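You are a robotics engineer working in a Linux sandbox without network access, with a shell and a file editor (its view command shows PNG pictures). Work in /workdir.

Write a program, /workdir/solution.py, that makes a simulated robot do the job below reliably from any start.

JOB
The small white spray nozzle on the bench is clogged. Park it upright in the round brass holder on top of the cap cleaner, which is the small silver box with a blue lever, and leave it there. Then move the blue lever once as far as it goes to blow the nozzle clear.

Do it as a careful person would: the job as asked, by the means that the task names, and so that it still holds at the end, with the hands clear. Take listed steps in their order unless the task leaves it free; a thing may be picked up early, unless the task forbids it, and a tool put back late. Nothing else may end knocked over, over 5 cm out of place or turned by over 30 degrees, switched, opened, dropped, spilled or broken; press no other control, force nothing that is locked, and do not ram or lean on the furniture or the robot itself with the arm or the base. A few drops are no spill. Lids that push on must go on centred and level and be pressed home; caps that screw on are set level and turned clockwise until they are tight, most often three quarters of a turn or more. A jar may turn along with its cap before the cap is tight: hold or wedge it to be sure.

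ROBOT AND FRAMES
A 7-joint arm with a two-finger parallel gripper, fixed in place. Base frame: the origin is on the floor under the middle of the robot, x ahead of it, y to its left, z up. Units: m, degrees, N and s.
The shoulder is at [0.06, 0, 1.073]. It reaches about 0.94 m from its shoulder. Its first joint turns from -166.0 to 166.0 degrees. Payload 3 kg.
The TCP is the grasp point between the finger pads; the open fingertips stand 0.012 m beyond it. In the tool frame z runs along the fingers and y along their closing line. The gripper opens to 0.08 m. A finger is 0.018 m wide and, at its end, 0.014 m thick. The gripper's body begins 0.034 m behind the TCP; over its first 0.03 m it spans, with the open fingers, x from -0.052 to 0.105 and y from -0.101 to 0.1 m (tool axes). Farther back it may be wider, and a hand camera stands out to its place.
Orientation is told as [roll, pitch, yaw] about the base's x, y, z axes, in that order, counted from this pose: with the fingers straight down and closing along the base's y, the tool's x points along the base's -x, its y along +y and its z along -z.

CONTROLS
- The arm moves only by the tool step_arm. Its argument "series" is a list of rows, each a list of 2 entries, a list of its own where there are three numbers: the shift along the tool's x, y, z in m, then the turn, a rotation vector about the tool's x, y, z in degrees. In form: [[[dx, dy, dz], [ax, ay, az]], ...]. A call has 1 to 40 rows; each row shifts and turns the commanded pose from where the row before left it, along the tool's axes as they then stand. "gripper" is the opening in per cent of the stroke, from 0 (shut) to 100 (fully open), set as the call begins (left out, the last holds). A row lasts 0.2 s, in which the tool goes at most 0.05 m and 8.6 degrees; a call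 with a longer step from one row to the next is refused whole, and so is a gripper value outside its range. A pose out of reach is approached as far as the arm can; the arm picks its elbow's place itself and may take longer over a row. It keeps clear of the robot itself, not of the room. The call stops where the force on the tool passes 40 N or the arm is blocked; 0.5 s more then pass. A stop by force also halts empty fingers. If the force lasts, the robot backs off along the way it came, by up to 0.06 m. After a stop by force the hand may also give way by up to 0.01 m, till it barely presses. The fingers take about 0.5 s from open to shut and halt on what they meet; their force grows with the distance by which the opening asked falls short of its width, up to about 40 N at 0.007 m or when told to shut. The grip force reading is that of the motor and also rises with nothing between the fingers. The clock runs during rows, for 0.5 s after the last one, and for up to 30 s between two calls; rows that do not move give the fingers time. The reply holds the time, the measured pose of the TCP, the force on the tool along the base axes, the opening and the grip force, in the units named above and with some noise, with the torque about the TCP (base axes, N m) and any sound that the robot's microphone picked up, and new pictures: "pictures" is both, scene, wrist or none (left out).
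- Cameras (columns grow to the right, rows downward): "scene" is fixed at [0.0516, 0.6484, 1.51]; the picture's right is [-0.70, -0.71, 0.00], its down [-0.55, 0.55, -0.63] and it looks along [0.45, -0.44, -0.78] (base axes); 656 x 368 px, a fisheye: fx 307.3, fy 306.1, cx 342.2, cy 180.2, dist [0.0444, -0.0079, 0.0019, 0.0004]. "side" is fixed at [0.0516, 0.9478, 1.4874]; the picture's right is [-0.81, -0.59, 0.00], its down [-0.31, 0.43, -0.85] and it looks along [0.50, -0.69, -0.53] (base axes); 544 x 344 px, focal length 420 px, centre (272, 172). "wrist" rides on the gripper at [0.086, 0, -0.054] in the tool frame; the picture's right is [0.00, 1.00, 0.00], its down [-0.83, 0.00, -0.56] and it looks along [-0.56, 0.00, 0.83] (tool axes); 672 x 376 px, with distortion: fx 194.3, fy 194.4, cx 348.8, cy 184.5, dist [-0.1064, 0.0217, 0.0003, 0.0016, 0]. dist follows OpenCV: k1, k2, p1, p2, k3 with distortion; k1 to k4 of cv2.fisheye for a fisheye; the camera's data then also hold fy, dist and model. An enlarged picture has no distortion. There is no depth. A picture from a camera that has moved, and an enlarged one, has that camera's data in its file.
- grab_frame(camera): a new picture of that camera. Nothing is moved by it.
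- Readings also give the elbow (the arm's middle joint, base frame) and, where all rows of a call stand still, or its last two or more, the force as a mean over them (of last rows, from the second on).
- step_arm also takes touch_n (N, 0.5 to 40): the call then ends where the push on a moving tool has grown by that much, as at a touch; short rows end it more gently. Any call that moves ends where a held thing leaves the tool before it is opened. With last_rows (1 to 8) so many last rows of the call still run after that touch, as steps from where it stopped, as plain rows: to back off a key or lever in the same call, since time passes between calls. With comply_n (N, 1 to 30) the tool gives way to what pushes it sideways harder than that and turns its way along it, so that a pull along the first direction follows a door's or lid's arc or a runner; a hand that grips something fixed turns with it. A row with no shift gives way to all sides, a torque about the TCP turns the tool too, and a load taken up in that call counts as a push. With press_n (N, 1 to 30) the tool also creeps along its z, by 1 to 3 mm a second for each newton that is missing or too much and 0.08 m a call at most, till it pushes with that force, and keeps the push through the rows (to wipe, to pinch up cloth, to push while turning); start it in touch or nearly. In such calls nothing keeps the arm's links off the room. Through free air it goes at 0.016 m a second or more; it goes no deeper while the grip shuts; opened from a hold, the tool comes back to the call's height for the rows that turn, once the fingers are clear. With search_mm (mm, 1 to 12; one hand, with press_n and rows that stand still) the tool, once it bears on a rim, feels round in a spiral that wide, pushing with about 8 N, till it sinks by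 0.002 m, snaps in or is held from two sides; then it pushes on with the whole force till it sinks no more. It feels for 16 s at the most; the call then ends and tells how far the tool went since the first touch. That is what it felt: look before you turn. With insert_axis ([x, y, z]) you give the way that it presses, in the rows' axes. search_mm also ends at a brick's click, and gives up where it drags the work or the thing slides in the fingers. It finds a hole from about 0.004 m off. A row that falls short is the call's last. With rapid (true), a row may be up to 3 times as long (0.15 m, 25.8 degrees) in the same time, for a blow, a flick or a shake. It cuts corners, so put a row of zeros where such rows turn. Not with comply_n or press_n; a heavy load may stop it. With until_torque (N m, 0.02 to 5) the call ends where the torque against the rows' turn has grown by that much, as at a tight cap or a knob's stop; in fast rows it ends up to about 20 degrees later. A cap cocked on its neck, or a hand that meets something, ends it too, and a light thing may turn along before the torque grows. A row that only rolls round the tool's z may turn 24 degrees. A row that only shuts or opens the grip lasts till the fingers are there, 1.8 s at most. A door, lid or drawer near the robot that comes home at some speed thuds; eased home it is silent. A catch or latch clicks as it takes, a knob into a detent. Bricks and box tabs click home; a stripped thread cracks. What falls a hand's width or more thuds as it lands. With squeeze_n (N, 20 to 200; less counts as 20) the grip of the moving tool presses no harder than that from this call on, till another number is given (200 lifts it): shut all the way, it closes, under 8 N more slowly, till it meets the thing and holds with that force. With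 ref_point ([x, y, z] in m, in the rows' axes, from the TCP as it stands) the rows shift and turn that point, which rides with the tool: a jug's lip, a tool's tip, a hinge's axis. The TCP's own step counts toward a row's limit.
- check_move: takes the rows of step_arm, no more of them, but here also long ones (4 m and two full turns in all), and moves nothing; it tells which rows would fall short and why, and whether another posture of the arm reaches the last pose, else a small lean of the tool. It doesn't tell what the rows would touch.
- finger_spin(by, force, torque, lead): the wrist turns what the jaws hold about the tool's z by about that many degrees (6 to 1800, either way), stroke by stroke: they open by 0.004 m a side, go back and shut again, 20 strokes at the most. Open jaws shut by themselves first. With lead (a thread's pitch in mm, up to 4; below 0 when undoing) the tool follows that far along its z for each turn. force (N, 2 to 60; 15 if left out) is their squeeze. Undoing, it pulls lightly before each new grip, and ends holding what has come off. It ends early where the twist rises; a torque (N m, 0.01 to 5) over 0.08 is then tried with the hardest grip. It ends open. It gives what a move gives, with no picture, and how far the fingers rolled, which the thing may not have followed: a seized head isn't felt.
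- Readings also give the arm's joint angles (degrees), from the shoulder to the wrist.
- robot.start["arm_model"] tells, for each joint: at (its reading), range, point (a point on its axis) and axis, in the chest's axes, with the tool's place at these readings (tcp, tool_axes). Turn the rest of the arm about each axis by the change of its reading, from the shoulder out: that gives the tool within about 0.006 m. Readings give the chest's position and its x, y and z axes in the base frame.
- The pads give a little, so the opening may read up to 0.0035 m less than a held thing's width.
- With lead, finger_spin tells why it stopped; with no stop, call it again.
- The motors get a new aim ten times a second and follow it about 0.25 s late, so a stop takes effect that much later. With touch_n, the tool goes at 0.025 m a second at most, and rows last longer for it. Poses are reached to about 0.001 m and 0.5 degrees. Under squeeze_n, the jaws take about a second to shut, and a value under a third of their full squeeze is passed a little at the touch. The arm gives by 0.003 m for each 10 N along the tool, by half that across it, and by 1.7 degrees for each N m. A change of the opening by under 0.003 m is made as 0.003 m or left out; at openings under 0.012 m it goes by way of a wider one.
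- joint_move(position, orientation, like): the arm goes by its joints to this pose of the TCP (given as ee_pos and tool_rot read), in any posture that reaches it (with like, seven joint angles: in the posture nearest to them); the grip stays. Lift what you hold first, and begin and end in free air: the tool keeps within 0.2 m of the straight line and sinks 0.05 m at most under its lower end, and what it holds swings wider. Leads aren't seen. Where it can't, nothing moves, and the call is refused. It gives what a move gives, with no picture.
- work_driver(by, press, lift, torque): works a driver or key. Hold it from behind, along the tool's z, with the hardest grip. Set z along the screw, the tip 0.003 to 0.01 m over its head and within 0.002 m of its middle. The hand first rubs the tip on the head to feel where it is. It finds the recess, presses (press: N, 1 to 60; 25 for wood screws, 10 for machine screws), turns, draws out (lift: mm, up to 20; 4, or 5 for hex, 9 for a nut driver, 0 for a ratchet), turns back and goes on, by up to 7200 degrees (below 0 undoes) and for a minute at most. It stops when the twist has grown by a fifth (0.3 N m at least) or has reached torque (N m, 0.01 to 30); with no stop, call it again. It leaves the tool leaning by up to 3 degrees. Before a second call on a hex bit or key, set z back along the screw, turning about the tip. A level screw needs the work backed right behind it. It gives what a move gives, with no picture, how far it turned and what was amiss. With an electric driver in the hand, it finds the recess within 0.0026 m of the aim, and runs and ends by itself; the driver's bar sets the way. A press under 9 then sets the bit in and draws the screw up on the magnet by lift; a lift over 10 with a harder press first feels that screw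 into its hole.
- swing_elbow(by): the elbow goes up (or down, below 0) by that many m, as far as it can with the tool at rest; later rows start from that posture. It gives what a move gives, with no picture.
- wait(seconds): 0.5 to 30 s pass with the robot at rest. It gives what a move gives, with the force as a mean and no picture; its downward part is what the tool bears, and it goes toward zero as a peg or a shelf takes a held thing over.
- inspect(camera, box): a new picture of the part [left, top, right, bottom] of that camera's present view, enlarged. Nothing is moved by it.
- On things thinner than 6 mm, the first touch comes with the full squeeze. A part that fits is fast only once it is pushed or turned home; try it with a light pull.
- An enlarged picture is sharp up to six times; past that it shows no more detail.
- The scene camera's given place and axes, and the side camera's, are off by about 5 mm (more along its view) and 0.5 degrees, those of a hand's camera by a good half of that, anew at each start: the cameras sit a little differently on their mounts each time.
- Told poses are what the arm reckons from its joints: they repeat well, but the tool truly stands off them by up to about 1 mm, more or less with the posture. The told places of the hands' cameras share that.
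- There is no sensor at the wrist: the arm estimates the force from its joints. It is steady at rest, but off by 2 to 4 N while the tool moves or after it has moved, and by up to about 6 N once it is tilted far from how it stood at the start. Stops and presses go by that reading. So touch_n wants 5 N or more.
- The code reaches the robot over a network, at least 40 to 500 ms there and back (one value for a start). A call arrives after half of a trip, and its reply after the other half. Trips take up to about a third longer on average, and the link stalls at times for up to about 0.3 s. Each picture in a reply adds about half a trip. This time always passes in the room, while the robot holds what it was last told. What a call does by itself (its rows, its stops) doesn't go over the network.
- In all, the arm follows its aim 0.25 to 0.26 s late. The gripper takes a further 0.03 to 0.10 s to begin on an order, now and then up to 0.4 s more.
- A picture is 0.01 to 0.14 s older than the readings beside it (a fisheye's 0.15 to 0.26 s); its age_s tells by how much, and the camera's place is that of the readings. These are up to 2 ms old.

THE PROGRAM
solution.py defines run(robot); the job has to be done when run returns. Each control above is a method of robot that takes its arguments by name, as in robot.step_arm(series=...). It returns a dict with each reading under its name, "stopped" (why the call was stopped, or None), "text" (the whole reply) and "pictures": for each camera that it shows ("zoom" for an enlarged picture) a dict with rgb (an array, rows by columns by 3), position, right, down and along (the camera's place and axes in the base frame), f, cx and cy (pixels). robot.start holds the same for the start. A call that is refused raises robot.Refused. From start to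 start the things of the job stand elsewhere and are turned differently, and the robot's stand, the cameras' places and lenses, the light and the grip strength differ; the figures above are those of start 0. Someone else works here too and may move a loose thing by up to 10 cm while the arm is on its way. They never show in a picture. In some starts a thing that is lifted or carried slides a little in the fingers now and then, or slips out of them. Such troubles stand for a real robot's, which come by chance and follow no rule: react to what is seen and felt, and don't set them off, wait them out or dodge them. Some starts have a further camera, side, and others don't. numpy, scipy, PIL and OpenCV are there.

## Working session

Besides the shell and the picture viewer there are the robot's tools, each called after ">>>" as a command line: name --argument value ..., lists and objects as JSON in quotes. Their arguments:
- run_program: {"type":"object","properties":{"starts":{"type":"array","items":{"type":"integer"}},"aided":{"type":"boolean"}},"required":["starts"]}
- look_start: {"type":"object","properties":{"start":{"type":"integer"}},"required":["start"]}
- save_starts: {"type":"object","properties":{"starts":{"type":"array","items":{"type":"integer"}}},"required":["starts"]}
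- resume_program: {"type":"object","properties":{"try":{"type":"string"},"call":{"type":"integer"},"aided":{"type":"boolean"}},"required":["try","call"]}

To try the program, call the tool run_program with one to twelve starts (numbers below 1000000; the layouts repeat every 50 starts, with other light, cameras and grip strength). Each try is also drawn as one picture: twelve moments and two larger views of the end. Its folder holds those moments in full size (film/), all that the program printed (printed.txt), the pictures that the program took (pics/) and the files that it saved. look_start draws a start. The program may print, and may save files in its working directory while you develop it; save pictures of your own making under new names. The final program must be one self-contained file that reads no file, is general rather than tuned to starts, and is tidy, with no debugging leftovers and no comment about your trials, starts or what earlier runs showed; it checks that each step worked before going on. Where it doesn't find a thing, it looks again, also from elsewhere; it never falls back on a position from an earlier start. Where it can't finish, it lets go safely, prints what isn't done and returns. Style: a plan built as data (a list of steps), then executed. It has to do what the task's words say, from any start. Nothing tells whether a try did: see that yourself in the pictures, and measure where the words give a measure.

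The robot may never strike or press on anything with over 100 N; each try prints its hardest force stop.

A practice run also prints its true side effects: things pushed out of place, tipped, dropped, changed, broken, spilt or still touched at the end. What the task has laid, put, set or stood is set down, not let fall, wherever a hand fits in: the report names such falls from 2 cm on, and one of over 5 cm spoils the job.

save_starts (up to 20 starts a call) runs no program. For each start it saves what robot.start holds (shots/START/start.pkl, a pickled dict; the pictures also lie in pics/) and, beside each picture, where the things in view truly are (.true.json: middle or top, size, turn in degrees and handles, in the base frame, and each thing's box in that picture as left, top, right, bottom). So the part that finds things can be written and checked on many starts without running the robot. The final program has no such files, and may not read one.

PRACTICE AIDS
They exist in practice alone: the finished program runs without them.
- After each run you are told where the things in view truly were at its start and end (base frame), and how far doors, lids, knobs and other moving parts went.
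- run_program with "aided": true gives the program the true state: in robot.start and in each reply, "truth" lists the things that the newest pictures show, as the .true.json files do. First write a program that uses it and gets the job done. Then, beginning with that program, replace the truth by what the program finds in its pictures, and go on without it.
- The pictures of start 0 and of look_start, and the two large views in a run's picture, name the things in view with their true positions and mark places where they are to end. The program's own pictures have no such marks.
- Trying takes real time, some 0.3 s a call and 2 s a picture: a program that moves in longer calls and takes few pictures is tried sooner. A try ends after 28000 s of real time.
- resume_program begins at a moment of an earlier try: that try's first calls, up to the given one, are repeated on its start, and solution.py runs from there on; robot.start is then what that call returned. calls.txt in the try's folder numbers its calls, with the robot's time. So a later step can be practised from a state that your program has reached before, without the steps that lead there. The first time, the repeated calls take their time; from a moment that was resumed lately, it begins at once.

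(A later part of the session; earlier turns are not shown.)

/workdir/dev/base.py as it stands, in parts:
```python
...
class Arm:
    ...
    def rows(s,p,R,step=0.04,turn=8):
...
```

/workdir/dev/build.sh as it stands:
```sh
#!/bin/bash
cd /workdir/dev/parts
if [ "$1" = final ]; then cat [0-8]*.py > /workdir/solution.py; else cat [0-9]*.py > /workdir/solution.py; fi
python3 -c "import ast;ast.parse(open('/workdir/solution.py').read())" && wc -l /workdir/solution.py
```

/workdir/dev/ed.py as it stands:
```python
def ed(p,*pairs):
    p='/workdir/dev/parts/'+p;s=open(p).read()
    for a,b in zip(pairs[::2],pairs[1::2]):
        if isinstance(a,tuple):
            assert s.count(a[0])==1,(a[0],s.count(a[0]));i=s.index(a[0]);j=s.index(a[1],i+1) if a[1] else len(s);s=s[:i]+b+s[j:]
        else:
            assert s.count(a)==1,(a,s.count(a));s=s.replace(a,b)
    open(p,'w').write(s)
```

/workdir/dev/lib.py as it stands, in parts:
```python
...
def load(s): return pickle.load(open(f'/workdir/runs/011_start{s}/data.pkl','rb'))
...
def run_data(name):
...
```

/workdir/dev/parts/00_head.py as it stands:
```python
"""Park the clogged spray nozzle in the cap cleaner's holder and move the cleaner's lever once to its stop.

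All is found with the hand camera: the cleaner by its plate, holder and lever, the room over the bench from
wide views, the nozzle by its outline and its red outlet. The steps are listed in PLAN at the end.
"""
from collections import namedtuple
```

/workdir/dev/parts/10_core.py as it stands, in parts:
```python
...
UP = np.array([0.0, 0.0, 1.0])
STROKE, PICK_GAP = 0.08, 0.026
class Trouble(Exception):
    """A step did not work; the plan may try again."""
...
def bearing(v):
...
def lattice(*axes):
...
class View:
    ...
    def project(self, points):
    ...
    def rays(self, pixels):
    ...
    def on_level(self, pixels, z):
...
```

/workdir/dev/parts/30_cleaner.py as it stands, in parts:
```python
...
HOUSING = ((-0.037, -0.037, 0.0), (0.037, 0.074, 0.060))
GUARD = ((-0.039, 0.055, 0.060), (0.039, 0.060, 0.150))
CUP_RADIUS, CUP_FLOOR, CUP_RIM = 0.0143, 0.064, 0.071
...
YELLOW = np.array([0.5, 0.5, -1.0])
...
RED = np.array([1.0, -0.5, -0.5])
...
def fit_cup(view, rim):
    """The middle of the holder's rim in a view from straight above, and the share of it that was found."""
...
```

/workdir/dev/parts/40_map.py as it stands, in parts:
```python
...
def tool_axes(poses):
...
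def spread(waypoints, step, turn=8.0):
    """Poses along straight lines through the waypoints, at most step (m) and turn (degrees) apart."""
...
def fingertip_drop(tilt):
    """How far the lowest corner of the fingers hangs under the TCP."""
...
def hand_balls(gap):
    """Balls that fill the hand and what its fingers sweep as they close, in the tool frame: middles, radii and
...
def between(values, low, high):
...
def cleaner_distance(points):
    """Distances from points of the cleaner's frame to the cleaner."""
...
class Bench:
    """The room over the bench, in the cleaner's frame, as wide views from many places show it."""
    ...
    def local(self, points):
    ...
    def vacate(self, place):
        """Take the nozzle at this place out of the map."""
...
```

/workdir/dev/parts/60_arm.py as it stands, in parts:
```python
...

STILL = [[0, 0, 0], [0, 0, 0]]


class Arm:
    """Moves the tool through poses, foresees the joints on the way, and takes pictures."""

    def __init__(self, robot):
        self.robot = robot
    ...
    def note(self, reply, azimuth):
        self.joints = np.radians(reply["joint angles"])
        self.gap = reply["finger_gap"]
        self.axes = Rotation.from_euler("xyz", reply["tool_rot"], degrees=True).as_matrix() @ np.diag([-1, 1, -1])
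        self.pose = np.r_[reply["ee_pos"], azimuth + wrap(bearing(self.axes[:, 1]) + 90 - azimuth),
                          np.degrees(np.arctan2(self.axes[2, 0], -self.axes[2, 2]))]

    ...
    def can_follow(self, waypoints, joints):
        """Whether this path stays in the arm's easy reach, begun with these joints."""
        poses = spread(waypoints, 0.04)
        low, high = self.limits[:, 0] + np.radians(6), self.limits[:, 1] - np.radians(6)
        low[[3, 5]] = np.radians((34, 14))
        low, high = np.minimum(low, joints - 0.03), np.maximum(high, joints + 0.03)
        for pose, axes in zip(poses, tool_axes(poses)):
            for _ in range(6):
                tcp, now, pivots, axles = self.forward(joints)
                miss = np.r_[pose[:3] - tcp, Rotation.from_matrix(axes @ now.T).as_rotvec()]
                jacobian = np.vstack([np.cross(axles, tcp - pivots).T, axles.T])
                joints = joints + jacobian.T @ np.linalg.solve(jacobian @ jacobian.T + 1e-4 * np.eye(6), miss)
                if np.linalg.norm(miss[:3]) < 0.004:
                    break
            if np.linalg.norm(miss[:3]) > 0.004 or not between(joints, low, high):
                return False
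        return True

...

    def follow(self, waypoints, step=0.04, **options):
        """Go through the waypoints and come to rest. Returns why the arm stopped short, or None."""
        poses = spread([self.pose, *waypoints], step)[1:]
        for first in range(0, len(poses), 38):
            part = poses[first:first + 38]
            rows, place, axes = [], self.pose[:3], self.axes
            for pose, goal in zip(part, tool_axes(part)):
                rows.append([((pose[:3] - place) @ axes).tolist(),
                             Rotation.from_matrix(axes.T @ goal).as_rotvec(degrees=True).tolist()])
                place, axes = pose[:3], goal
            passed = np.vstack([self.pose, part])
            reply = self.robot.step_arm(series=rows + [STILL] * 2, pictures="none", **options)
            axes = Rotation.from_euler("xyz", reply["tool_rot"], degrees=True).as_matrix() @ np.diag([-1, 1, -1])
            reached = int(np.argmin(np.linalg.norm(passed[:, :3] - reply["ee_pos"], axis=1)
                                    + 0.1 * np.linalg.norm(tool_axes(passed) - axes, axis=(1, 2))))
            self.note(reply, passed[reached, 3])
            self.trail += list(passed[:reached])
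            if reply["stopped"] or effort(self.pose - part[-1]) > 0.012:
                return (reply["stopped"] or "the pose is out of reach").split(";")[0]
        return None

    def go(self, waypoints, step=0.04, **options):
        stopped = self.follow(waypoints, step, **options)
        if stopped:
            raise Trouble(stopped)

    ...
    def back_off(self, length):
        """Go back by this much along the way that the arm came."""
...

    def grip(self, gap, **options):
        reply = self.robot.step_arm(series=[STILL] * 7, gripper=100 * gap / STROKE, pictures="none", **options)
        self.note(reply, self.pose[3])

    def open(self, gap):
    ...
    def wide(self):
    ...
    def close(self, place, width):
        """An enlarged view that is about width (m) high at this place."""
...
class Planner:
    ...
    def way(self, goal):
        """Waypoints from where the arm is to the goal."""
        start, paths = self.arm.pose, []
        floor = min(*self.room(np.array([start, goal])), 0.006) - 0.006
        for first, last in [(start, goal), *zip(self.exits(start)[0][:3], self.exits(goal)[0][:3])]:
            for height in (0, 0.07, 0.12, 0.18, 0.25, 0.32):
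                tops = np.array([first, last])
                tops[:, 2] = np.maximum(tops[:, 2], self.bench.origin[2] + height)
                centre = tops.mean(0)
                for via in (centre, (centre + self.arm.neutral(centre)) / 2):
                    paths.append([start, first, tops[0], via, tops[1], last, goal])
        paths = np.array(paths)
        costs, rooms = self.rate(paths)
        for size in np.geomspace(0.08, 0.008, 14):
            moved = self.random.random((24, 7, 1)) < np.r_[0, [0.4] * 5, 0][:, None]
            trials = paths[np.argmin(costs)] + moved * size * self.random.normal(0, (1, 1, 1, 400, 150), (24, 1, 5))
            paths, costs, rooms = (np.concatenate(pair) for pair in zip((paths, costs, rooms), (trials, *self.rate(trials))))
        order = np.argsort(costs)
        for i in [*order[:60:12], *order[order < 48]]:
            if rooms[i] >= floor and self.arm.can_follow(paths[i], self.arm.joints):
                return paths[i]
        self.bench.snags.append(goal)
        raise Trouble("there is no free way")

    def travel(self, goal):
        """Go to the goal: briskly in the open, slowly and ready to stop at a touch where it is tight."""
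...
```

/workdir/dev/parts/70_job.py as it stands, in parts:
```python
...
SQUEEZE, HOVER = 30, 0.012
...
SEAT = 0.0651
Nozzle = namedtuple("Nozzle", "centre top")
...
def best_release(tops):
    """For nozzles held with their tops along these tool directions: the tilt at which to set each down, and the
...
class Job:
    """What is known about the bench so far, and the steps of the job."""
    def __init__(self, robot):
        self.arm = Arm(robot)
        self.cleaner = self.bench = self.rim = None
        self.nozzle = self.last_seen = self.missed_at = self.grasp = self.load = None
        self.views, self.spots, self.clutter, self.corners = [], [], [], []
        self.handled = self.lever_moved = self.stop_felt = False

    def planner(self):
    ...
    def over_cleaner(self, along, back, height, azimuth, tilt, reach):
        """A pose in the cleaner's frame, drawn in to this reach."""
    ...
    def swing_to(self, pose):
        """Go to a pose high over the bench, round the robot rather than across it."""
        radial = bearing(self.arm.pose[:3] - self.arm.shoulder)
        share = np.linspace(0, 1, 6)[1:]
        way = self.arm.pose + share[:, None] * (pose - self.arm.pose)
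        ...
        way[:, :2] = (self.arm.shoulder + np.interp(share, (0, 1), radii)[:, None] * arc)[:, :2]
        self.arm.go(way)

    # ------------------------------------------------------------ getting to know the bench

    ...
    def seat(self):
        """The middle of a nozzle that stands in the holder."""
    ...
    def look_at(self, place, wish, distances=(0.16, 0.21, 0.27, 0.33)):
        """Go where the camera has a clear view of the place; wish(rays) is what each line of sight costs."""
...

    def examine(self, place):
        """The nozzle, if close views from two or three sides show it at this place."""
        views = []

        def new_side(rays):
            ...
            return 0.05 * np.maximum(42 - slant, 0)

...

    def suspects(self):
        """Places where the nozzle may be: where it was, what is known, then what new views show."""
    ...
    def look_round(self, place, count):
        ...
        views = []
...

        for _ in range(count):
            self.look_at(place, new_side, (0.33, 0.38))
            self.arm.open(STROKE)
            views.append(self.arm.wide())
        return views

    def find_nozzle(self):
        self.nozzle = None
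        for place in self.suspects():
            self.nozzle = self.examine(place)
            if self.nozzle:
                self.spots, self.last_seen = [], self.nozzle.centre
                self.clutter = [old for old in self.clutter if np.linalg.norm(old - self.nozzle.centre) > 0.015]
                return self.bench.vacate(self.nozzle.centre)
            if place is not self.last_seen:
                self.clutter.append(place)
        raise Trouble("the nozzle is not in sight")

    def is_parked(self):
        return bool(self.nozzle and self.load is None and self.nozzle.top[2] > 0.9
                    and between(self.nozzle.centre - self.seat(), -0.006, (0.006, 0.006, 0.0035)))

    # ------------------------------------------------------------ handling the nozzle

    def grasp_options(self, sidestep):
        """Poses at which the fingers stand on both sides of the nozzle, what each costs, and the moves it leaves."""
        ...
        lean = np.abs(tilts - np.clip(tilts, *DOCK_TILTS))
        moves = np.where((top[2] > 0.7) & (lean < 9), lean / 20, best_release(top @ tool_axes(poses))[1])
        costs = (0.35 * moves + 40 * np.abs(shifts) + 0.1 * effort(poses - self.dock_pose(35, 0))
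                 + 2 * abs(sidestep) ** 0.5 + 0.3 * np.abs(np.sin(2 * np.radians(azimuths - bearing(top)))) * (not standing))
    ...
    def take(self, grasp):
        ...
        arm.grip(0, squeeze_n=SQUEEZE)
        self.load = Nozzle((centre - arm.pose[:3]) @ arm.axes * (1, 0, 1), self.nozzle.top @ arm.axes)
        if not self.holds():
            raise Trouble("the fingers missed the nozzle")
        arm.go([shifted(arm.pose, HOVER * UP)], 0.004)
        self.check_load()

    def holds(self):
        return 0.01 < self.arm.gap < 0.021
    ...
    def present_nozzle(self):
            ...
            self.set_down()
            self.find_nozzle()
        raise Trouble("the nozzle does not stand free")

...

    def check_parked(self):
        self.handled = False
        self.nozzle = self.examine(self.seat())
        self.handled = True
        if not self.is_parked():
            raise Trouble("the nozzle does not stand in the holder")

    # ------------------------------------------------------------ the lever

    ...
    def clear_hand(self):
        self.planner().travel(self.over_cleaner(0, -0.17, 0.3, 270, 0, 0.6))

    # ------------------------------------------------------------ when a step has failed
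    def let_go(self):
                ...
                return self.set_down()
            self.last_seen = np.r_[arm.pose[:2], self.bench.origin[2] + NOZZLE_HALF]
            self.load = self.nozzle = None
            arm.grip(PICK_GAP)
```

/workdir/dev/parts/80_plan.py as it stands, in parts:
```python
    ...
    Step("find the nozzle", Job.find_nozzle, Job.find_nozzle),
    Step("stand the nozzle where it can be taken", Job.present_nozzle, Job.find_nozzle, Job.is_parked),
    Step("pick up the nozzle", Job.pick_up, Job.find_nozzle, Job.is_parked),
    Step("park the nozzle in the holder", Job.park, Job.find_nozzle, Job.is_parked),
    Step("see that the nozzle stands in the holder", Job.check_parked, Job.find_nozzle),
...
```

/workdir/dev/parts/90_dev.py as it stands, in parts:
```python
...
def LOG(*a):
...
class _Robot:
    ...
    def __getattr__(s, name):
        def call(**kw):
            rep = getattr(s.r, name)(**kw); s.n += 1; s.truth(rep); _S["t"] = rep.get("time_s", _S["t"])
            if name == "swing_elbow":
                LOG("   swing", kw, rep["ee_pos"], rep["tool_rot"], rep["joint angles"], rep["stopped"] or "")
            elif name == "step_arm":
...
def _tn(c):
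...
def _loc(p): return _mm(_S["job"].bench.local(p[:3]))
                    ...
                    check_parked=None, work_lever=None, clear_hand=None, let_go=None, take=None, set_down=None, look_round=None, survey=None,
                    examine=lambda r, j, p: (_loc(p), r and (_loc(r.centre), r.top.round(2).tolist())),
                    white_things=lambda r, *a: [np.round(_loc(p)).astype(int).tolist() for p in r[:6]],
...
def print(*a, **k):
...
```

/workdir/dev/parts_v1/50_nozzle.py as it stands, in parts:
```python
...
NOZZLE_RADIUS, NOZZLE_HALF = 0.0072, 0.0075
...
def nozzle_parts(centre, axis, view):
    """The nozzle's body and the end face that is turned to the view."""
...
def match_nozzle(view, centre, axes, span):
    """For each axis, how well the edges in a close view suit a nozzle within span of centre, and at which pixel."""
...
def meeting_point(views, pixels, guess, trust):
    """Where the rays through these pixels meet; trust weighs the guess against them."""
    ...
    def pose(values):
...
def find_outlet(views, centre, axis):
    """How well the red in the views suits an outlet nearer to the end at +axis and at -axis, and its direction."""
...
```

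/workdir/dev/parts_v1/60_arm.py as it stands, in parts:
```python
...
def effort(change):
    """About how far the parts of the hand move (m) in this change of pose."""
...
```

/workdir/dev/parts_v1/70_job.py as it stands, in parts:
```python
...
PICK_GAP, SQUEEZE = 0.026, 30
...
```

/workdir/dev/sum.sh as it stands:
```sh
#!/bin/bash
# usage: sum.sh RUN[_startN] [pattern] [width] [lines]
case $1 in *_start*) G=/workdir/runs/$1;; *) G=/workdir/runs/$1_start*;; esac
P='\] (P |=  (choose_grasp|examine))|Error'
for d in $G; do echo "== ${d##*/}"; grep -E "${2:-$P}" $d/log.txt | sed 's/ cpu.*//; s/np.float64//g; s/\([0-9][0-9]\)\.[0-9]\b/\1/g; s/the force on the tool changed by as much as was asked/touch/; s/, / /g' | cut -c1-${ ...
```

View /tmp/m.png

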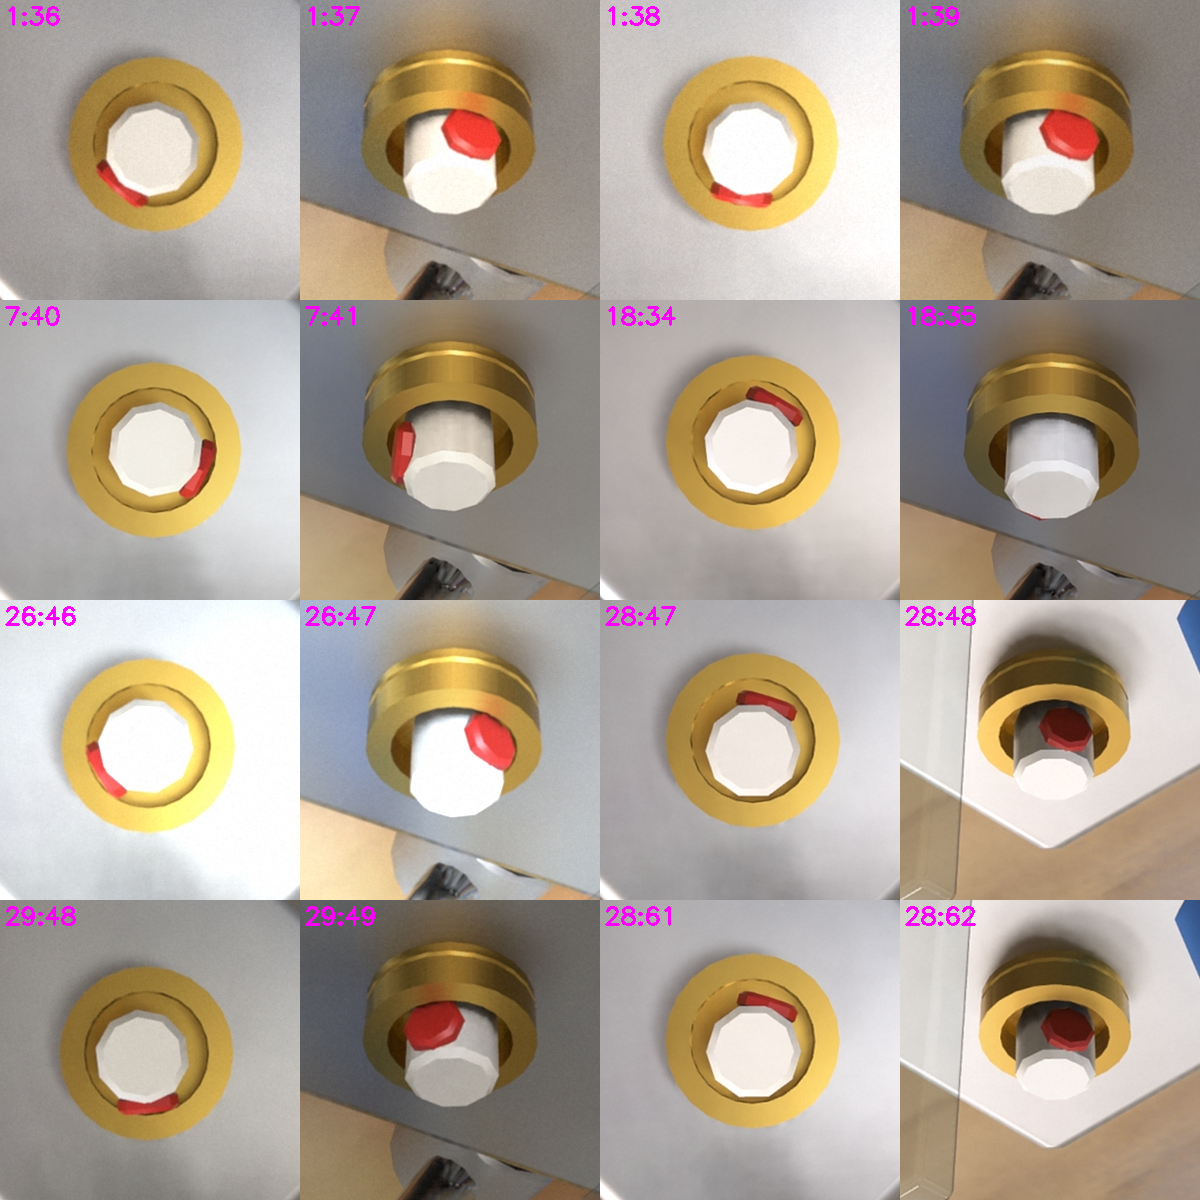

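```bash
cd /workdir/dev; cat >> parts/50_nozzle.py <<'EOF'


def standing_in_cup(view, seat):
    """The nozzle's middle, if a view from above shows its round end within the holder's brass ring, else None."""
    rim, _ = fit_cup(view, seat + (CUP_RIM - SEAT - NOZZLE_HALF) * UP)
    logs, scale = view.logs(0.8), view.scale(seat)
    pixels = lattice(range(view.size[1]), range(view.size[0]))[:, ::-1].reshape(*logs.shape[:2], 2)
    within = np.linalg.norm(pixels - view.project(rim), axis=-1) < (CUP_RADIUS - 0.0015) * scale
    white = ndimage.binary_opening(within & (logs @ YELLOW < 0.35) & (logs @ RED < 0.4), iterations=int(0.001 * scale))
    if not white.any():
        return None
    centre = view.on_level(pixels[white].mean(0), seat[2] + NOZZLE_HALF)[0] - NOZZLE_HALF * UP
    round_end = np.zeros(white.shape, np.uint8)
    cv2.fillConvexPoly(round_end, cv2.convexHull(view.project(nozzle_parts(centre, UP, view)[0][0]).round().astype(np.int32)), 1)
    overlap = np.sum(white & (round_end > 0)) / np.sum(white | (round_end > 0))
    DBG.append((overlap, np.linalg.norm((centre - rim)[:2]), white, round_end))
    return centre if overlap > 0.84 and np.linalg.norm((centre - rim)[:2]) < 0.0042 else None
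DBG = []
EOF
cat > t_c.py <<'EOF'
from lib import *
ims=[]
for n,ks in (('017_start1',(36,38)),('017_start7',(40,42)),('017_start18',(34,36)),('017_start26',(46,48,67)),('017_start28',(47,49,61)),('017_start29',(48,50))):
    d=run_data(n);B=Bench(d['cleaner']);seat=d['rim']+(SEAT+NOZZLE_HALF-CUP_RIM)*UP
    for k in ks:
        r=d['rec'][k];v=r['view'];t=time.time();c=standing_in_cup(v,seat);o=DBG[-1]
        v2=d['rec'][k+1]['view']
        m,px=match_nozzle(v2,c,[UP],0.003)[0]
        c2=meeting_point([v,v2],[v.project(c),px],c,0.002)
        print(n,k,round(o[0],3),round(o[1]*1e3,1),((c-r['truth']['centre'])*1e3).round(1),((c2-r['truth']['centre'])*1e3).round(1),round(m,2),{s:round(x[0],2) for s,x in find_outlet([v2],c2,UP).items()},{s:round(x[0],2) for s,x in find_outlet([v2],c,UP).items()},round(time.time()-t,1))
EOF
python3 t_c.py; cd ..; grep -h swing runs/017_start*/log.txt | cut -c1-200 | head -30
```

```text
017_start1 36 0.977 1.0 [ 0.2 -0.2  1.7] [ 0.2 -0.1  1.1] 0.61 {1: np.float64(0.54), -1: np.float64(0.49)} {1: np.float64(0.48), -1: np.float64(0.52)} 0.2
017_start1 38 0.975 1.0 [ 0.3 -0.1  1.7] [ 0.3 -0.2  0.7] 0.63 {1: np.float64(0.57), -1: np.float64(0.45)} {1: np.float64(0.5), -1: np.float64(0.51)} 0.2
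017_start7 40 0.977 0.1 [ 0.2 -0.6  1. ] [ 0.2 -0.5 -0. ] 0.66 {1: np.float64(0.39), -1: np.float64(0.4)} {1: np.float64(0.35), -1: np.float64(0.41)} 0.1
017_start7 42 0.978 0.1 [ 0.  -0.4  1. ] [ 0.  -0.3 -0. ] 0.66 {1: np.float64(0.35), -1: np.float64(0.39)} {1: np.float64(0.31), -1: np.float64(0.38)} 0.2
017_start18 34 0.977 0.8 [ 0.6 -0.1  1.8] [0.7 0.  1.4] 0.69 {1: np.float64(0.25), -1: np.float64(0.36)} {1: np.float64(0.26), -1: np.float64(0.37)} 0.1
017_start18 36 0.977 0.8 [0.8 0.1 1.8] [0.8 0.2 1.1] 0.67 {1: np.float64(0.25), -1: np.float64(0.35)} {1: np.float64(0.24), -1: np.float64(0.36)} 0.1
017_start26 46 0.969 0.5 [1.  0.2 2.1] [1.  0.2 1.4] 0.52 {1: np.float64(0.58), -1: np.float64(0.5)} {1: np.float64(0.5), -1: np.float64(0.54)} 0.2
017_start26 48 0.965 0.4 [1.  0.2 2.1] [0.9 0.1 1. ] 0.51 {1: np.float64(0.61), -1: np.float64(0.48)} {1: np.float64(0.51), -1: np.float64(0.53)} 0.1
017_start26 67 0.921 0.6 [0.5 0.3 2.1] [0.7 0.4 1.4] 0.53 {1: np.float64(0.59), -1: np.float64(0.48)} {1: np.float64(0.51), -1: np.float64(0.55)} 0.2
017_start28 47 0.978 1.7 [-0.2  0.3  0.9] [-0.3  0.4 -0.4] 0.65 {1: np.float64(0.6), -1: np.float64(0.38)} {1: np.float64(0.51), -1: np.float64(0.52)} 0.2
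017_start28 49 0.979 1.8 [-0.   0.3  0.9] [-0.1  0.4 -0.7] 0.65 {1: np.float64(0.61), -1: np.float64(0.37)} {1: np.float64(0.51), -1: np.float64(0.53)} 0.1
017_start28 61 0.976 1.8 [-0.1  0.4  0.9] [-0.2  0.6 -0.4] 0.65 {1: np.float64(0.62), -1: np.float64(0.4)} {1: np.float64(0.5), -1: np.float64(0.54)} 0.1
017_start29 48 0.975 1.0 [-1.2  1.3  1.8] [-1.2  1.   0.5] 0.64 {1: np.float64(0.57), -1: np.float64(0.41)} {1: np.float64(0.46), -1: np.float64(0.51)} 0.2
017_start29 50 0.978 1.0 [-1.3  0.9  1.8] [-1.3  0.8  0.9] 0.66 {1: np.float64(0.59), -1: np.float64(0.4)} {1: np.float64(0.52), -1: np.float64(0.49)} 0.2
[  84.3]    swing {'by': 0.03658931239700369} [0.2548, 0.431, 1.0744] [-0.2, -14.9, 30.1] [36.8, -21.5, 30.1, 141.7, 2.4, 45.1, 34.7] 
[  71.9]    swing {'by': 0.03523090271390883} [0.2354, 0.6266, 0.9977] [-0.1, -15.2, 135.0] [32.9, 24.1, 42.6, 107.4, -3.5, 47.3, -60.8] 
[ 385.2]    swing {'by': 0.06629457250962831} [0.483, 0.1521, 0.962] [0.0, -15.2, -74.7] [-40.7, -14.2, 65.0, 143.6, -3.2, 44.7, 100.4] 
[ 557.9]    swing {'by': 0.03763983598379664} [0.5594, 0.0602, 1.1076] [0.0, 0.0, 135.1] [-121.5, 14.1, 131.7, 123.3, -11.4, 66.6, -119.4] 
[ 563.3]    swing {'by': 0.030271530387742746} [0.4396, 0.0431, 1.1074] [0.3, 0.0, 60.3] [-142.8, 34.8, 153.3, 143.0, -15.7, 69.7, -39.9] 
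```

```bash
cd /workdir; python3 - <<'EOF'
import re,pickle
for r in (7,28,26):
    print(r)
    out=[]
    for l in open(f'runs/017_start{r}/log.txt'):
        m=re.search(r'^\[ *([\d.]+)\].*gap [\d.]+ (\[[^\]]*\])(.*)',l)
        if m:
            q=eval(m[2]); s=f"{float(m[1]):.0f}:{q[0]:.0f},{q[1]:.0f},{q[2]:.0f}|{q[6]:.0f}"+('!' if m[3].strip() else '')
            if not out or s.split(':')[1]!=out[-1].split(':')[1]: out.append(s)
    print(' '.join(out[:75]))
d=pickle.load(open('runs/017_start7/data.pkl','rb'));print(d['truth']['clogged nozzle'],d['truth']['cap cleaner spigot'],d['cleaner'])
s=pickle.load(open('shots/7/start.pkl','rb'));print(s['arm_model']['range'])
EOF
```

```text
7
2:14,-21,8|58 5:23,-21,1|-1 9:31,-21,-5|-58 15:39,-23,21|6 19:24,-18,-1|-22 23:33,-24,16|1 26:40,-13,34|26 30:54,15,47|55 36:37,30,65|-122 38:-18,12,94|-141 41:-48,30,114|-148 44:-61,34,111|-147 47:-45,2,117|-101 48:-44,-2,114|-98 62:-52,-17,119|-91 66:-50,-26,141|-100 72:-35,-22,132|53 78:-74,-40,138|57 83:-51,-29,140|86! 85:-54,-29,138|77 92:-45,-22,145|-87 94:-45,-22,146|-87 99:-68,-50,138|-152 108:-47,-61,120|-72 110:-51,-52,134|-70 117:-51,-53,134|-70 126:-54,-55,134|-66 132:-78,-64,134|41 137:-53,-26,150|71 142:-81,-48,140|61 148:-56,-34,147|92 151:-33,0,137|52 155:-78,-57,138|29 164:-65,-44,141|-152 171:-46,-31,124|-2 180:-65,-57,133|41 182:-66,-57,133|41 184:-65,-58,133|40 188:-66,-57,134|41 195:-44,-21,110|22 198:-47,-22,113|20! 200:-47,-22,113|20 203:-44,-20,109|22 204:-52,-21,112|14 208:-46,25,108|0 214:4,16,73|-50 215:3,17,74|-50 216:3,17,74|-51 219:6,19,71|-48 223:3,16,74|-50 227:3,24,69|-70 229:8,29,64|-69 231:9,29,64|-68 233:9,30,64|-68 237:10,30,62|-67 241:9,28,64|-68 243:6,23,71|-69 250:26,17,43|99 256:7,22,54|22 259:8,23,53|23 264:-0,13,58|21 267:-1,12,59|21! 269:-1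,13,58|21 273:-0,13,58|21 278:-1,12,59|21 285:8,23,53|23 286:7,20,54|22 291:26,33,58|-50 300:25,17,44|99 304:26,-23,34|10
28
6:-95,2,-8|60 9:-94,2,-10|-0 12:-93,2,-11|-60 18:-67,2,4|60 21:-66,2,3|0 24:-65,2,2|-60 31:-60,-7,6|38 35:-77,-28,-12|5 38:-68,-18,3|27 41:-56,6,12|48 43:-48,12,16|60 49:-67,21,34|-118 52:-80,16,34|-130 54:-92,-5,25|-152 56:-100,-14,13|-176 59:-82,17,38|-86 60:-82,18,36|-81 73:-81,24,34|-69 76:-82,34,33|-91 79:-95,53,39|-81 113:-72,40,29|-86 119:-93,35,32|-49 124:-58,35,11|91 132:-83,47,37|-128 137:-91,26,29|-16 141:-67,42,16|80 176:-90,59,42|-167 177:-89,61,40|-164 182:-116,32,54|-160 193:-64,38,14|90 200:-76,41,36|-86 202:-76,41,36|-85 206:-96,37,38|-47 211:-63,36,18|93 219:-88,54,36|-108 227:-83,55,24|-5 246:-80,65,12|97 248:-80,66,12|98 251:-80,66,12|97 255:-80,65,12|98 262:-78,5,14|90 265:-78,7,14|88! 267:-78,7,14|88 269:-77,5,14|90 271:-82,-2,10|64 275:-75,-1,20|96 280:-62,-3,-4|-84 284:-64,7,10|-55 286:-63,7,10|-55 287:-63,8,10|-55 288:-63,8,10|-54 290:-63,9,9|-53 294:-63,8,9|-55 298:-59,25,9|-64 301:-63,24,8|-73 302:-63,24,8|-72 303:-62,25,8|-72 307:-62,25,8|-72! 309:-62,25,8|-72 311:-62,24,8|-73 313:-60,20,10|-72 316:-82,31,15|-115 319:-56,20,6|-73 322:-82,31,16|-115 325:-83,24,14|-103 329:-57,26,4|-67 331:-57,25,4|-67 332:-57,26,4|-67 335:-59,27,6|-65 343:-59,21,9|-71 349:-52,17,-3|76 352:-65,25,-0|54 358:-69,5,1|-37 362:-77,28,10|-113 366:-55,20,5|-73
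26
3:-3,-27,11|55 7:8,-26,2|-1 10:19,-27,-6|-58 16:8,-24,6|9 21:-6,-21,-18|-21 25:2,-27,0|4 29:10,-17,17|27 33:22,12,29|52 39:1,16,44|-129 42:-14,-7,35|-156 45:-21,-15,22|-179 48:-28,-12,12|-175 51:-26,-10,46|-108 53:-26,-6,46|-101 67:-25,6,47|-78 74:-19,7,40|64 80:4,-15,31|-5 88:-3,28,28|35 90:-3,27,28|35 94:-2,29,28|34 98:-3,27,28|35 103:-2,24,36|-36! 105:-2,24,36|-36 110:-12,18,40|-46 115:-20,2,40|30 119:-9,40,39|28 125:-25,-23,40|-9 129:-43,-7,70|84 133:-42,2,58|51 139:-22,-18,50|-7 147:1,-4,23|-203 156:-6,21,27|21 159:-7,7,27|30 162:4,-12,20|-41 166:5,16,29|-11 172:-3,-30,16|-52 176:5,-7,8|-122 182:-20,27,-18|-8 187:-15,8,-19|-7 193:3,-11,-5|55 196:-0,-13,24|107 199:-1,-12,24|108 207:14,-7,7|-57 209:14,-7,8|-56 210:13,-6,7|-56 212:14,-6,8|-56 214:13,-4,8|-54 217:13,-4,8|-53 219:14,-6,8|-56 223:11,8,8|-73 225:10,10,7|-77 226:10,10,7|-78 228:10,10,7|-76 229:10,10,7|-77 232:10,11,6|-76! 235:10,11,6|-76 237:10,10,7|-78 239:12,3,9|-79 246:19,8,-2|88 253:15,15,11|-60 260:20,8,-2|88 266:11,8,-3|66 273:12,-11,-3|-21 278:15,3,-0|-101 282:11,42,9|-193 290:13,-18,13|60 293:11,1,20|96 310:4,11,17|-64 312:5,15,17|-60! 314:4,11,17|-65 316:3,4,19|-79 324:9,8,9|89 336:0,15,15|-180 340:-1,20,14|-181 342:-1,20,14|-182
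{'name': 'clogged nozzle', 'centre': [0.368, 0.537, 0.951], 'size': [0.015, 0.014, 0.015], 'yaw': -25.0, 'tilt': 0, 'foot_top_z': [0.944, 0.959]} {'name': 'cap cleaner spigot', 'top': [0.368, 0.537, 0.944], 'size': [0.021, 0.021], 'yaw': -135.0} [  0.36726607   0.53673588   0.87943402 314.6910398 ]
[[-164.0, 164.0], [-99.0, 99.0], [-164.0, 164.0], [6.0, 174.0], [-164.0, 164.0], [-33.0, 179.0], [-209.0, 119.0]]
```

```bash
cd /workdir; grep -l check_move runs/*/calls.txt runs/*/printed.txt dev/*.py dev/*/*.py 2>/dev/null | head; grep -h "would meet" runs/*/log.txt | cut -c1-330 | head -5
```

```text
[  83.2]    call 44 8 {} [-0.0643, 0.6733, 1.1097] [0.0, 5.5, 2.2] F [1.5, -1.1, 0.2] gap 0.08 [-51.1, -28.6, 140.4, 79.9, 23.8, 78.3, 85.6]  out of reach, approached as far as the arm can: row 6 (row 6: the arm would meet the robot's body; short by 0.023 m and 6.0 degrees)
```

```bash
cd /workdir; cp solution.py /tmp/sol_keep.py; cat > solution.py <<'EOF'
import time
def run(robot):
    for s in ([[[0.02,0,0],[0,0,0]]], [[[0,0,0],[0,0,100]],[[0,0,0],[0,0,100]],[[0,0,0],[0,0,-100]]], [[[-0.7,0,0],[0,0,0]],[[0.3,0,0],[0,0,0]]],[[[0.4,0,0.1],[0,0,0]]]):
        t=time.time(); r=robot.check_move(series=s); print({k:v for k,v in r.items() if k!='pictures'}, time.time()-t)
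    r=robot.joint_move(position=[0.4391, 0.0847, 1.2568],orientation=[0,0,0],like=[-150,30,160,120,0,90,10]); print(r['text'])
    r=robot.joint_move(position=[0.4391, 0.0847, 1.2568],orientation=[0,0,0],like=[10,-30,0,120,0,90,10]); print(r['text'])
EOF
```

```text
(no output)
```

>>> run_program --starts '[0]' --aided true

```text
start 0: the program crashed; ended at 1 s after 5 calls; force stops 0; side effects: none; picture: runs/018_start0/film.png
truly, at the start (base frame, m): clogged nozzle middle [0.543, 0.424, 0.887], turned -87.0 degrees; cap cleaner spigot top [0.368, 0.608, 0.944], turned -135.0 degrees; cap cleaner air lever middle [0.412, 0.573, 0.977], turned to -0.0 degrees (shut 0.0, open 35.0); clogged caps dish middle [0.526, 0.252, 0.888], turned -45.0 degrees
truly, at the end (base frame, m): clogged nozzle middle [0.543, 0.424, 0.887], turned -87.0 degrees; cap cleaner spigot top [0.368, 0.608, 0.944], turned -135.0 degrees; cap cleaner air lever middle [0.412, 0.573, 0.977], turned to -0.0 degrees (shut 0.0, open 35.0); clogged caps dish middle [0.526, 0.252, 0.888], turned -45.0 degrees
truly, parts that move: cap cleaner air lever turns from 0 (shut) to 35 (open) degrees: -0 at the start, -0 to -0 on the way, -0 at the end
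ame': 'clogged caps dish', 'centre': [0.526, 0.252, 0.888], 'size': [0.13, 0.09, 0.016], 'yaw': -45.0, 'tilt': 0, 'foot_top_z': [0.88, 0.896]}]} 1.6872668266296387
{'stopped': None, 'text': 'would fall short: row 1, 2 (row 1: the arm is stretched; short by 0.392 m and 0.0 degrees; no clear posture reaches the last pose from here)', 'would fall short': 'row 1, 2 (row 1: the arm is stretched; short by 0.392 m and 0.0 degrees; no clear posture reaches the last pose from here)', 'truth': [{'name': 'clogged nozzle', 'centre': [0.543, 0.424, 0.887], 'size': [0.015, 0.014, 0.015], 'yaw': -87.0, 'tilt': 0, 'foot_top_z': [0.88, 0.895]}, {'name': 'cap cleaner spigot', 'top': [0.368, 0.608, 0.944], 'size': [0.021, 0.021], 'yaw': -135.0}, {'name': 'cap cleaner air lever', 'centre': [0.412, 0.573, 0.977], 'handles': [[0.4, 0.561, 1.007]], 'moves': 'turns', 'axis': [0.71, -0.71, 0.0], 'pivot': [0.436, 0.597, 0.92], 'now': -0.0, 'shut_open': [0.0, 35.0]}, {'name': 'clogged caps dish', 'centre': [0.526, 0.252, 0.888], 'size': [0.13, 0.09, 0.016], 'yaw': -45.0, 'tilt': 0, 'foot_top_z': [0.88, 0.896]}]} 1.2861170768737793
{'stopped': None, 'text': 'every row is in reach', 'every row is in reach': '', 'truth': [{'name': 'clogged nozzle', 'centre': [0.543, 0.424, 0.887], 'size': [0.015, 0.014, 0.015], 'yaw': -87.0, 'tilt': 0, 'foot_top_z': [0.88, 0.895]}, {'name': 'cap cleaner spigot', 'top': [0.368, 0.608, 0.944], 'size': [0.021, 0.021], 'yaw': -135.0}, {'name': 'cap cleaner air lever', 'centre': [0.412, 0.573, 0.977], 'handles': [[0.4, 0.561, 1.007]], 'moves': 'turns', 'axis': [0.71, -0.71, 0.0], 'pivot': [0.436, 0.597, 0.92], 'now': -0.0, 'shut_open': [0.0, 35.0]}, {'name': 'clogged caps dish', 'centre': [0.526, 0.252, 0.888], 'size': [0.13, 0.09, 0.016], 'yaw': -45.0, 'tilt': 0, 'foot_top_z':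 [0.88, 0.896]}]} 0.39932990074157715
Traceback (most recent call last):
  File "solution.py", line 5, in run
    r=robot.joint_move(position=[0.4391, 0.0847, 1.2568],orientation=[0,0,0],like=[-150,30,160,120,0,90,10]); print(r['text'])
Refused: it found no way there; nothing moved
```

```bash
cd /workdir/dev; cat t_touch.py; python3 t_touch.py 017_start26 017_start28 017_start29 2>&1 | cut -c1-260 | head -40
```

```text
from ref import *
import re
def touches(run):
    d=pickle.load(open(f'/workdir/runs/{run}/data.pkl','rb'));R=Ref(d['cleaner']);B=bench_of(d);tag=''
    for l in open(f'/workdir/runs/{run}/log.txt'):
        if '] > ' in l: tag=l.split('> ')[1].strip()
        if ' call ' in l and 'stopped' in l and tag not in('work_lever',):
            g=re.findall(r'\[([^\]]*)\]',l);f=lambda s:np.array([float(x) for x in s.split(',')])
            ee,rot=f(g[1]),f(g[2]);gap=float(re.search(r'gap ([\d.]+)',l)[1])
            ax=Rotation.from_euler('xyz',rot,degrees=True).as_matrix()@np.diag([-1,1,-1])
            m,r,w=hand_balls(gap);P=ee+m@ax.T;q=R.distance(P)-r;k=q.argmin();b=B.distance(P)-r;kb=b.argmin()
            print(run,g[0],tag,(R.local(ee)*1e3).round(),round(rot[2]+180-R.yaw)%360,round(rot[1]),'ref',round(q[k]*1e3,1),(m[k]*1e3).round(),'at',(R.local(P[k])*1e3).round(),'map',round(b[kb]*1e3,1),(m[kb]*1e3).round(),'F',g[3])
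for r in sys.argv[1:]: touches(r)
017_start26  103.2 park [-56. -57. 105.] 356 40 ref 27.2 [  7. -91. -46.] at [-73.  36. 145.] map 27.3 [  7. -91. -46.] F -0.8, -1.2, 0.2
017_start26  232.4 lower_and_release [ 0.  0. 85.] 46 35 ref 0.4 [-6. 10.  8.] at [ 7. -7. 74.] map 0.4 [-6. 10.  8.] F 1.0, -2.3, 0.5
017_start26  312.3 take [-1. -2. 93.] 27 40 ref 5.1 [  7. -74. -46.] at [-56.  53. 133.] map 5.2 [  7. -74. -46.] F 0.3, -1.5, -0.7
017_start26  343.9 check_place [-1.  3. 82.] 108 -10 ref 0.1 [ 6. 16.  8.] at [13. 12. 73.] map 1.5 [ 6. 16.  8.] F -1.1, 0.2, 2.7
017_start26  359.0 lower_and_release [ -10. -150.   24.] 131 -10 ref 31.8 [   0.   92. -100.] at [ 48. -77. 123.] map 31.8 [   0.   92. -100.] F -0.1, 1.0, 2.1
017_start26  418.6 lower_and_release [-0. -0. 85.] 46 35 ref 0.6 [-6. 10.  8.] at [ 7. -7. 75.] map 0.6 [-6. 10.  8.] F 1.4, -1.1, 0.6
017_start26  463.8 check_place [-3. -1. 92.] 217 -21 ref 5.0 [ -7.  74. -46.] at [-56.  52. 139.] map 5.2 [ -7.  74. -46.] F -1.6, 0.9, 0.7
017_start26  519.3 lower_and_release [ -10. -150.   19.] 131 -10 ref 32.0 [  7.  91. -46.] at [ 49. -79.  63.] map 32.1 [  7.  91. -46.] F -1.4, -0.2, 0.9
017_start28  264.8 lower_and_release [  71. -150.   20.] 180 18 ref 34.9 [  7.  91. -46.] at [ 78. -59.  66.] map 35.0 [  7.  91. -46.] F 1.5, 1.1, 0.8
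017_start28  306.8 lower_and_release [-2. -1. 87.] 46 35 ref 2.7 [ -6. -10.   8.] at [-9.  6. 77.] map 2.7 [ -6. -10.   8.] F 0.5, 0.9, 1.7
017_start29  111.7 take [-318.  -76.   37.] 95 0 ref 0.8 [ 6. 50.  8.] at [-268.  -66.   29.] map 3.2 [ 6. 50.  8.] F -1.3, 0.9, 1.0
017_start29  213.8 lower_and_release [ -30. -150.   19.] 286 10 ref 47.3 [   0.  -66. -130.] at [  27. -111.  147.] map 47.4 [   0.  -66. -130.] F -0.9, 0.1, 0.8
017_start29  253.8 lower_and_release [ 0. -0. 85.] 46 34 ref 0.7 [-6. 10.  8.] at [ 7. -7. 75.] map 0.7 [-6. 10.  8.] F 0.8, 0.4, -1.1
```

```bash
cd /workdir/dev; python3 - <<'EOF'
from lib import *
import lib
for w in (0.039,0.045):
    lib.GUARD=((-w,0.053,0.06),(w,0.062,0.152))
    m,r,wn=hand_balls(0.026)
    for tilt in (30,33,35,38,41):
        row=[]
        for az in range(30,66,4):
            out=[]
            for h in (0,0.012,0.024):
                p=np.array([0,0,CUP_RIM+h+fingertip_drop(tilt),az,tilt]);P=p[:3]+m@tool_axes(p).T
                q=(cleaner_distance(P)-r)[wn==1];out.append(q.min())
            row.append(f"{az}:{min(out)*1e3:.0f}")
        print(w,tilt,*row)
EOF
```

```text
0.039 30 30:0 34:4 38:8 42:13 46:9 50:5 54:1 58:-3 62:-7
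0.039 33 30:2 34:6 38:11 42:15 46:11 50:7 54:3 58:-1 62:-5
0.039 35 30:3 34:8 38:12 42:16 46:13 50:9 54:5 58:1 62:-3
0.039 38 30:5 34:10 38:14 42:18 46:15 50:11 54:7 58:3 62:-1
0.039 41 30:7 34:12 38:16 42:20 46:18 50:14 54:10 58:6 62:2
0.045 30 30:-5 34:-1 38:3 42:8 46:9 50:5 54:1 58:-3 62:-7
0.045 33 30:-3 34:1 38:5 42:10 46:11 50:7 54:3 58:-1 62:-5
0.045 35 30:-2 34:2 38:7 42:11 46:13 50:9 54:5 58:1 62:-3
0.045 38 30:-0 34:4 38:9 42:13 46:15 50:11 54:7 58:3 62:-1
0.045 41 30:2 34:6 38:11 42:15 46:18 50:14 54:10 58:6 62:2
```

```bash
cd /workdir/dev; python3 - <<'EOF'
from ed import ed
ed('50_nozzle.py',"    DBG.append((overlap, np.linalg.norm((centre - rim)[:2]), white, round_end))\n","","DBG = []\n","",
"    cv2.fillConvexPoly(round_end, cv2.convexHull(view.project(nozzle_parts(centre, UP, view)[0][0]).round().astype(np.int32)), 1)\n",
"    corners = view.project(nozzle_parts(centre, UP, view)[0][0])\n    cv2.fillConvexPoly(round_end, cv2.convexHull(corners.round().astype(np.int32)), 1)\n")
ed('30_cleaner.py',"GUARD = ((-0.039, 0.055, 0.060), (0.039, 0.060, 0.150))","GUARD = ((-0.045, 0.053, 0.060), (0.045, 0.062, 0.152))")
ed('00_head.py',"from collections import namedtuple\n","from collections import namedtuple\nfrom contextlib import suppress\nfrom itertools import chain, islice\n")
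ed('60_arm.py',
("    def follow(self, waypoints","    def go(self"),
'''    def rows(self, poses):
        """The robot's rows that take the tool from where it is through these poses."""
        places, axes = np.vstack([self.pose, poses])[:, :3], [self.axes, *tool_axes(poses)]
        return [[(shift @ before).tolist(), Rotation.from_matrix(before.T @ after).as_rotvec(degrees=True).tolist()]
                for shift, before, after in zip(np.diff(places, axis=0), axes, axes[1:])]

    def confirms(self, path):
        """Whether the robot itself expects to keep to this path."""
        return "fall short" not in self.robot.check_move(series=self.rows(spread(path, 0.2, 45)[1:41]))["text"]

    def follow(self, waypoints, step=0.04, **options):
        """Go through the waypoints and come to rest. Returns why the arm stopped short, or None."""
        poses = spread([self.pose, *waypoints], step)[1:]
        for first in range(0, len(poses), 38):
            part = poses[first:first + 38]
            passed = np.vstack([self.pose, part])
            reply = self.robot.step_arm(series=self.rows(part) + [STILL] * 2, pictures="none", **options)
            reached = int(np.argmin(np.linalg.norm(passed[:, :3] - reply["ee_pos"], axis=1)
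                                    + 0.1 * np.linalg.norm(tool_axes(passed) - told_axes(reply), axis=(1, 2))))
            self.note(reply, passed[reached, 3])
            self.trail += list(passed[:reached])
            if reply["stopped"] or effort(self.pose - part[-1]) > 0.012:
                return (reply["stopped"] or "the pose is out of reach").split(";")[0]
        return None

''',
'''STILL = [[0, 0, 0], [0, 0, 0]]
''','''STILL = [[0, 0, 0], [0, 0, 0]]
LEVEL_HAND = np.diag([-1, 1, -1])


def told_axes(reply):
    return Rotation.from_euler("xyz", reply["tool_rot"], degrees=True).as_matrix() @ LEVEL_HAND
''',
'''        self.axes = Rotation.from_euler("xyz", reply["tool_rot"], degrees=True).as_matrix() @ np.diag([-1, 1, -1])
''','''        self.axes = told_axes(reply)
''',
'''        low, high = self.limits[:, 0] + np.radians(6), self.limits[:, 1] - np.radians(6)
''','''        low, high = self.limits[:, 0] + np.radians(10), self.limits[:, 1] - np.radians(10)
''',
'''    def grip(self, gap''','''    def is_twisted(self):
        return abs(self.joints[2]) > np.radians(75)

    def untwist(self):
        """High over the bench: turn the upper arm back where it has wound itself up."""
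        if self.is_twisted():
            radial = bearing(self.pose[:3] - self.shoulder)
            like = [radial, 0, 0, *np.degrees(self.joints[3:6]).tolist(), float(radial + 180 - self.pose[3])]
            turn = Rotation.from_matrix(self.axes @ LEVEL_HAND).as_euler("xyz", degrees=True)
            with suppress(self.robot.Refused):
                reply = self.robot.joint_move(position=self.pose[:3].tolist(), orientation=turn.tolist(), like=like)
                self.note(reply, self.pose[3])

    def grip(self, gap''',
('''        for i in [*order[:60:12]''','''        self.bench.snags.append(goal)'''),
'''        free = [paths[i] for i in (*order[:60:12], *order[order < 48]) if rooms[i] >= floor]
        easy = (path for path in free if self.arm.can_follow(path, self.arm.joints))
        for path in chain(islice(easy, 4), free[::5]):
            if self.arm.confirms(path):
                return path
''')
ed('70_job.py',
'''        self.arm.go(way)
''','''        self.arm.go(way)
        self.arm.untwist()
''',
'''    def examine(self, place):
        """The nozzle, if close views from two or three sides show it at this place."""
        views = []
''','''    def in_holder(self):
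        """The nozzle, if a close view from above shows it standing in the holder."""
        self.look_at(self.seat(), lambda rays: 8 + 8 * rays[:, 2])
        self.arm.open(PICK_GAP)
        centre = standing_in_cup(self.arm.close(self.seat(), 0.06), self.seat())
        return None if centre is None else Nozzle(centre, UP)

    def examine(self, place):
        """The nozzle, if close views from two or three sides show it at this place."""
        views = []
''',
('''        for _ in range(count):
            self.look_at(place, new_side, (0.33''','''    def is_parked('''),
'''        for _ in range(count):
            with suppress(Trouble):
                self.look_at(place, new_side, (0.33, 0.38))
                self.arm.open(STROKE)
                views.append(self.arm.wide())
        return views or [self.arm.wide()]

    def find_nozzle(self):
        self.nozzle, self.parked = None, False
        if self.arm.is_twisted():
            self.clear_hand()
        for place in self.suspects():
            if np.linalg.norm((place - self.rim)[:2]) < 0.04:
                self.nozzle = self.in_holder()
                self.parked = self.nozzle is not None
            self.nozzle = self.nozzle or self.examine(place)
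            if self.nozzle:
                self.spots, self.last_seen = [], self.nozzle.centre
                self.clutter = [old for old in self.clutter if np.linalg.norm(old - self.nozzle.centre) > 0.015]
                return self.bench.vacate(self.nozzle.centre)
            if place is not self.last_seen:
                self.clutter.append(place)
        raise Trouble("the nozzle is not in sight")

''',
('''    def is_parked(''','''    # ------------------------------------------------------------ handling'''),'',
"        self.handled = self.lever_moved = self.stop_felt = False","        self.handled = self.parked = self.lever_moved = self.stop_felt = False",
('''    def check_parked(''','''    # ------------------------------------------------------------ the lever'''),
'''    def check_parked(self):
        self.parked = self.in_holder() is not None
        if not self.parked:
            raise Trouble("the nozzle does not stand in the holder")

''',
'''        self.load = Nozzle((centre - arm.pose[:3]) @ arm.axes * (1, 0, 1), self.nozzle.top @ arm.axes)
        if not self.holds():
            raise Trouble("the fingers missed the nozzle")
''','''        if not self.holds():
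            arm.grip(grasp.gap)
            arm.back_off(HOVER)
            raise Trouble("the fingers missed the nozzle")
        self.load = Nozzle((centre - arm.pose[:3]) @ arm.axes * (1, 0, 1), self.nozzle.top @ arm.axes)
''',
'''        self.planner().travel(self.over_cleaner(0, -0.17, 0.3, 270, 0, 0.6))
''','''        self.planner().travel(self.over_cleaner(0, -0.17, 0.32, 270, 0, 0.6))
        self.arm.untwist()
''',
'''            self.last_seen = np.r_[arm.pose[:2], self.bench.origin[2] + NOZZLE_HALF]
''','''            over_housing = between(self.bench.local(arm.pose[:3])[:2], HOUSING[0][:2], HOUSING[1][:2])
            self.last_seen = np.r_[arm.pose[:2], self.bench.origin[2] + NOZZLE_HALF + over_housing * HOUSING[1][2]]
''',
'''        moves = np.where((top[2] > 0.7) & (lean < 9), lean / 20, best_release(top @ tool_axes(poses))[1])
''','''        ready = top[2] > 0.7 and np.linalg.norm((centre - self.rim)[:2]) > CUP_RADIUS
        moves = np.where(ready & (lean < 9), lean / 20, np.maximum(best_release(top @ tool_axes(poses))[1], 1))
''',
'''            self.find_nozzle()
        raise Trouble("the nozzle does not stand free")''','''            self.find_nozzle()
        raise Trouble("the nozzle does not stand free")''')
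ed('80_plan.py',
'Job.present_nozzle, Job.find_nozzle, Job.is_parked)','Job.present_nozzle, Job.find_nozzle, lambda job: job.parked)',
'Job.pick_up, Job.find_nozzle, Job.is_parked)','Job.pick_up, Job.find_nozzle, lambda job: job.parked)',
'Job.park, Job.find_nozzle, Job.is_parked)','Job.park, Job.find_nozzle, lambda job: job.parked)')
ed('90_dev.py','''            if name == "swing_elbow":''','''            if name == "check_move":
                if "fall short" in rep["text"]: LOG("   chk", rep["text"][:160])
            elif name in ("swing_elbow", "joint_move"):''','LOG("   swing", kw,','LOG("   swing", name, kw.get("by"),',
'examine=lambda r, j, p:','in_holder=lambda r, j: r and (_loc(r.centre), _tn(r.centre)), examine=lambda r, j, p:')
EOF
sed -i 's/(choose_grasp|examine)/(choose_grasp|examine|in_holder)/' sum.sh; ./build.sh
```

```text
1552 /workdir/solution.py
```

```bash
cd /workdir/dev; python3 - <<'EOF'
from ed import ed
ed('70_job.py',"np.maximum(best_release(top @ tool_axes(poses))[1], 1))","best_release(top @ tool_axes(poses))[1])")
EOF
./build.sh
```

```text
1552 /workdir/solution.py
```

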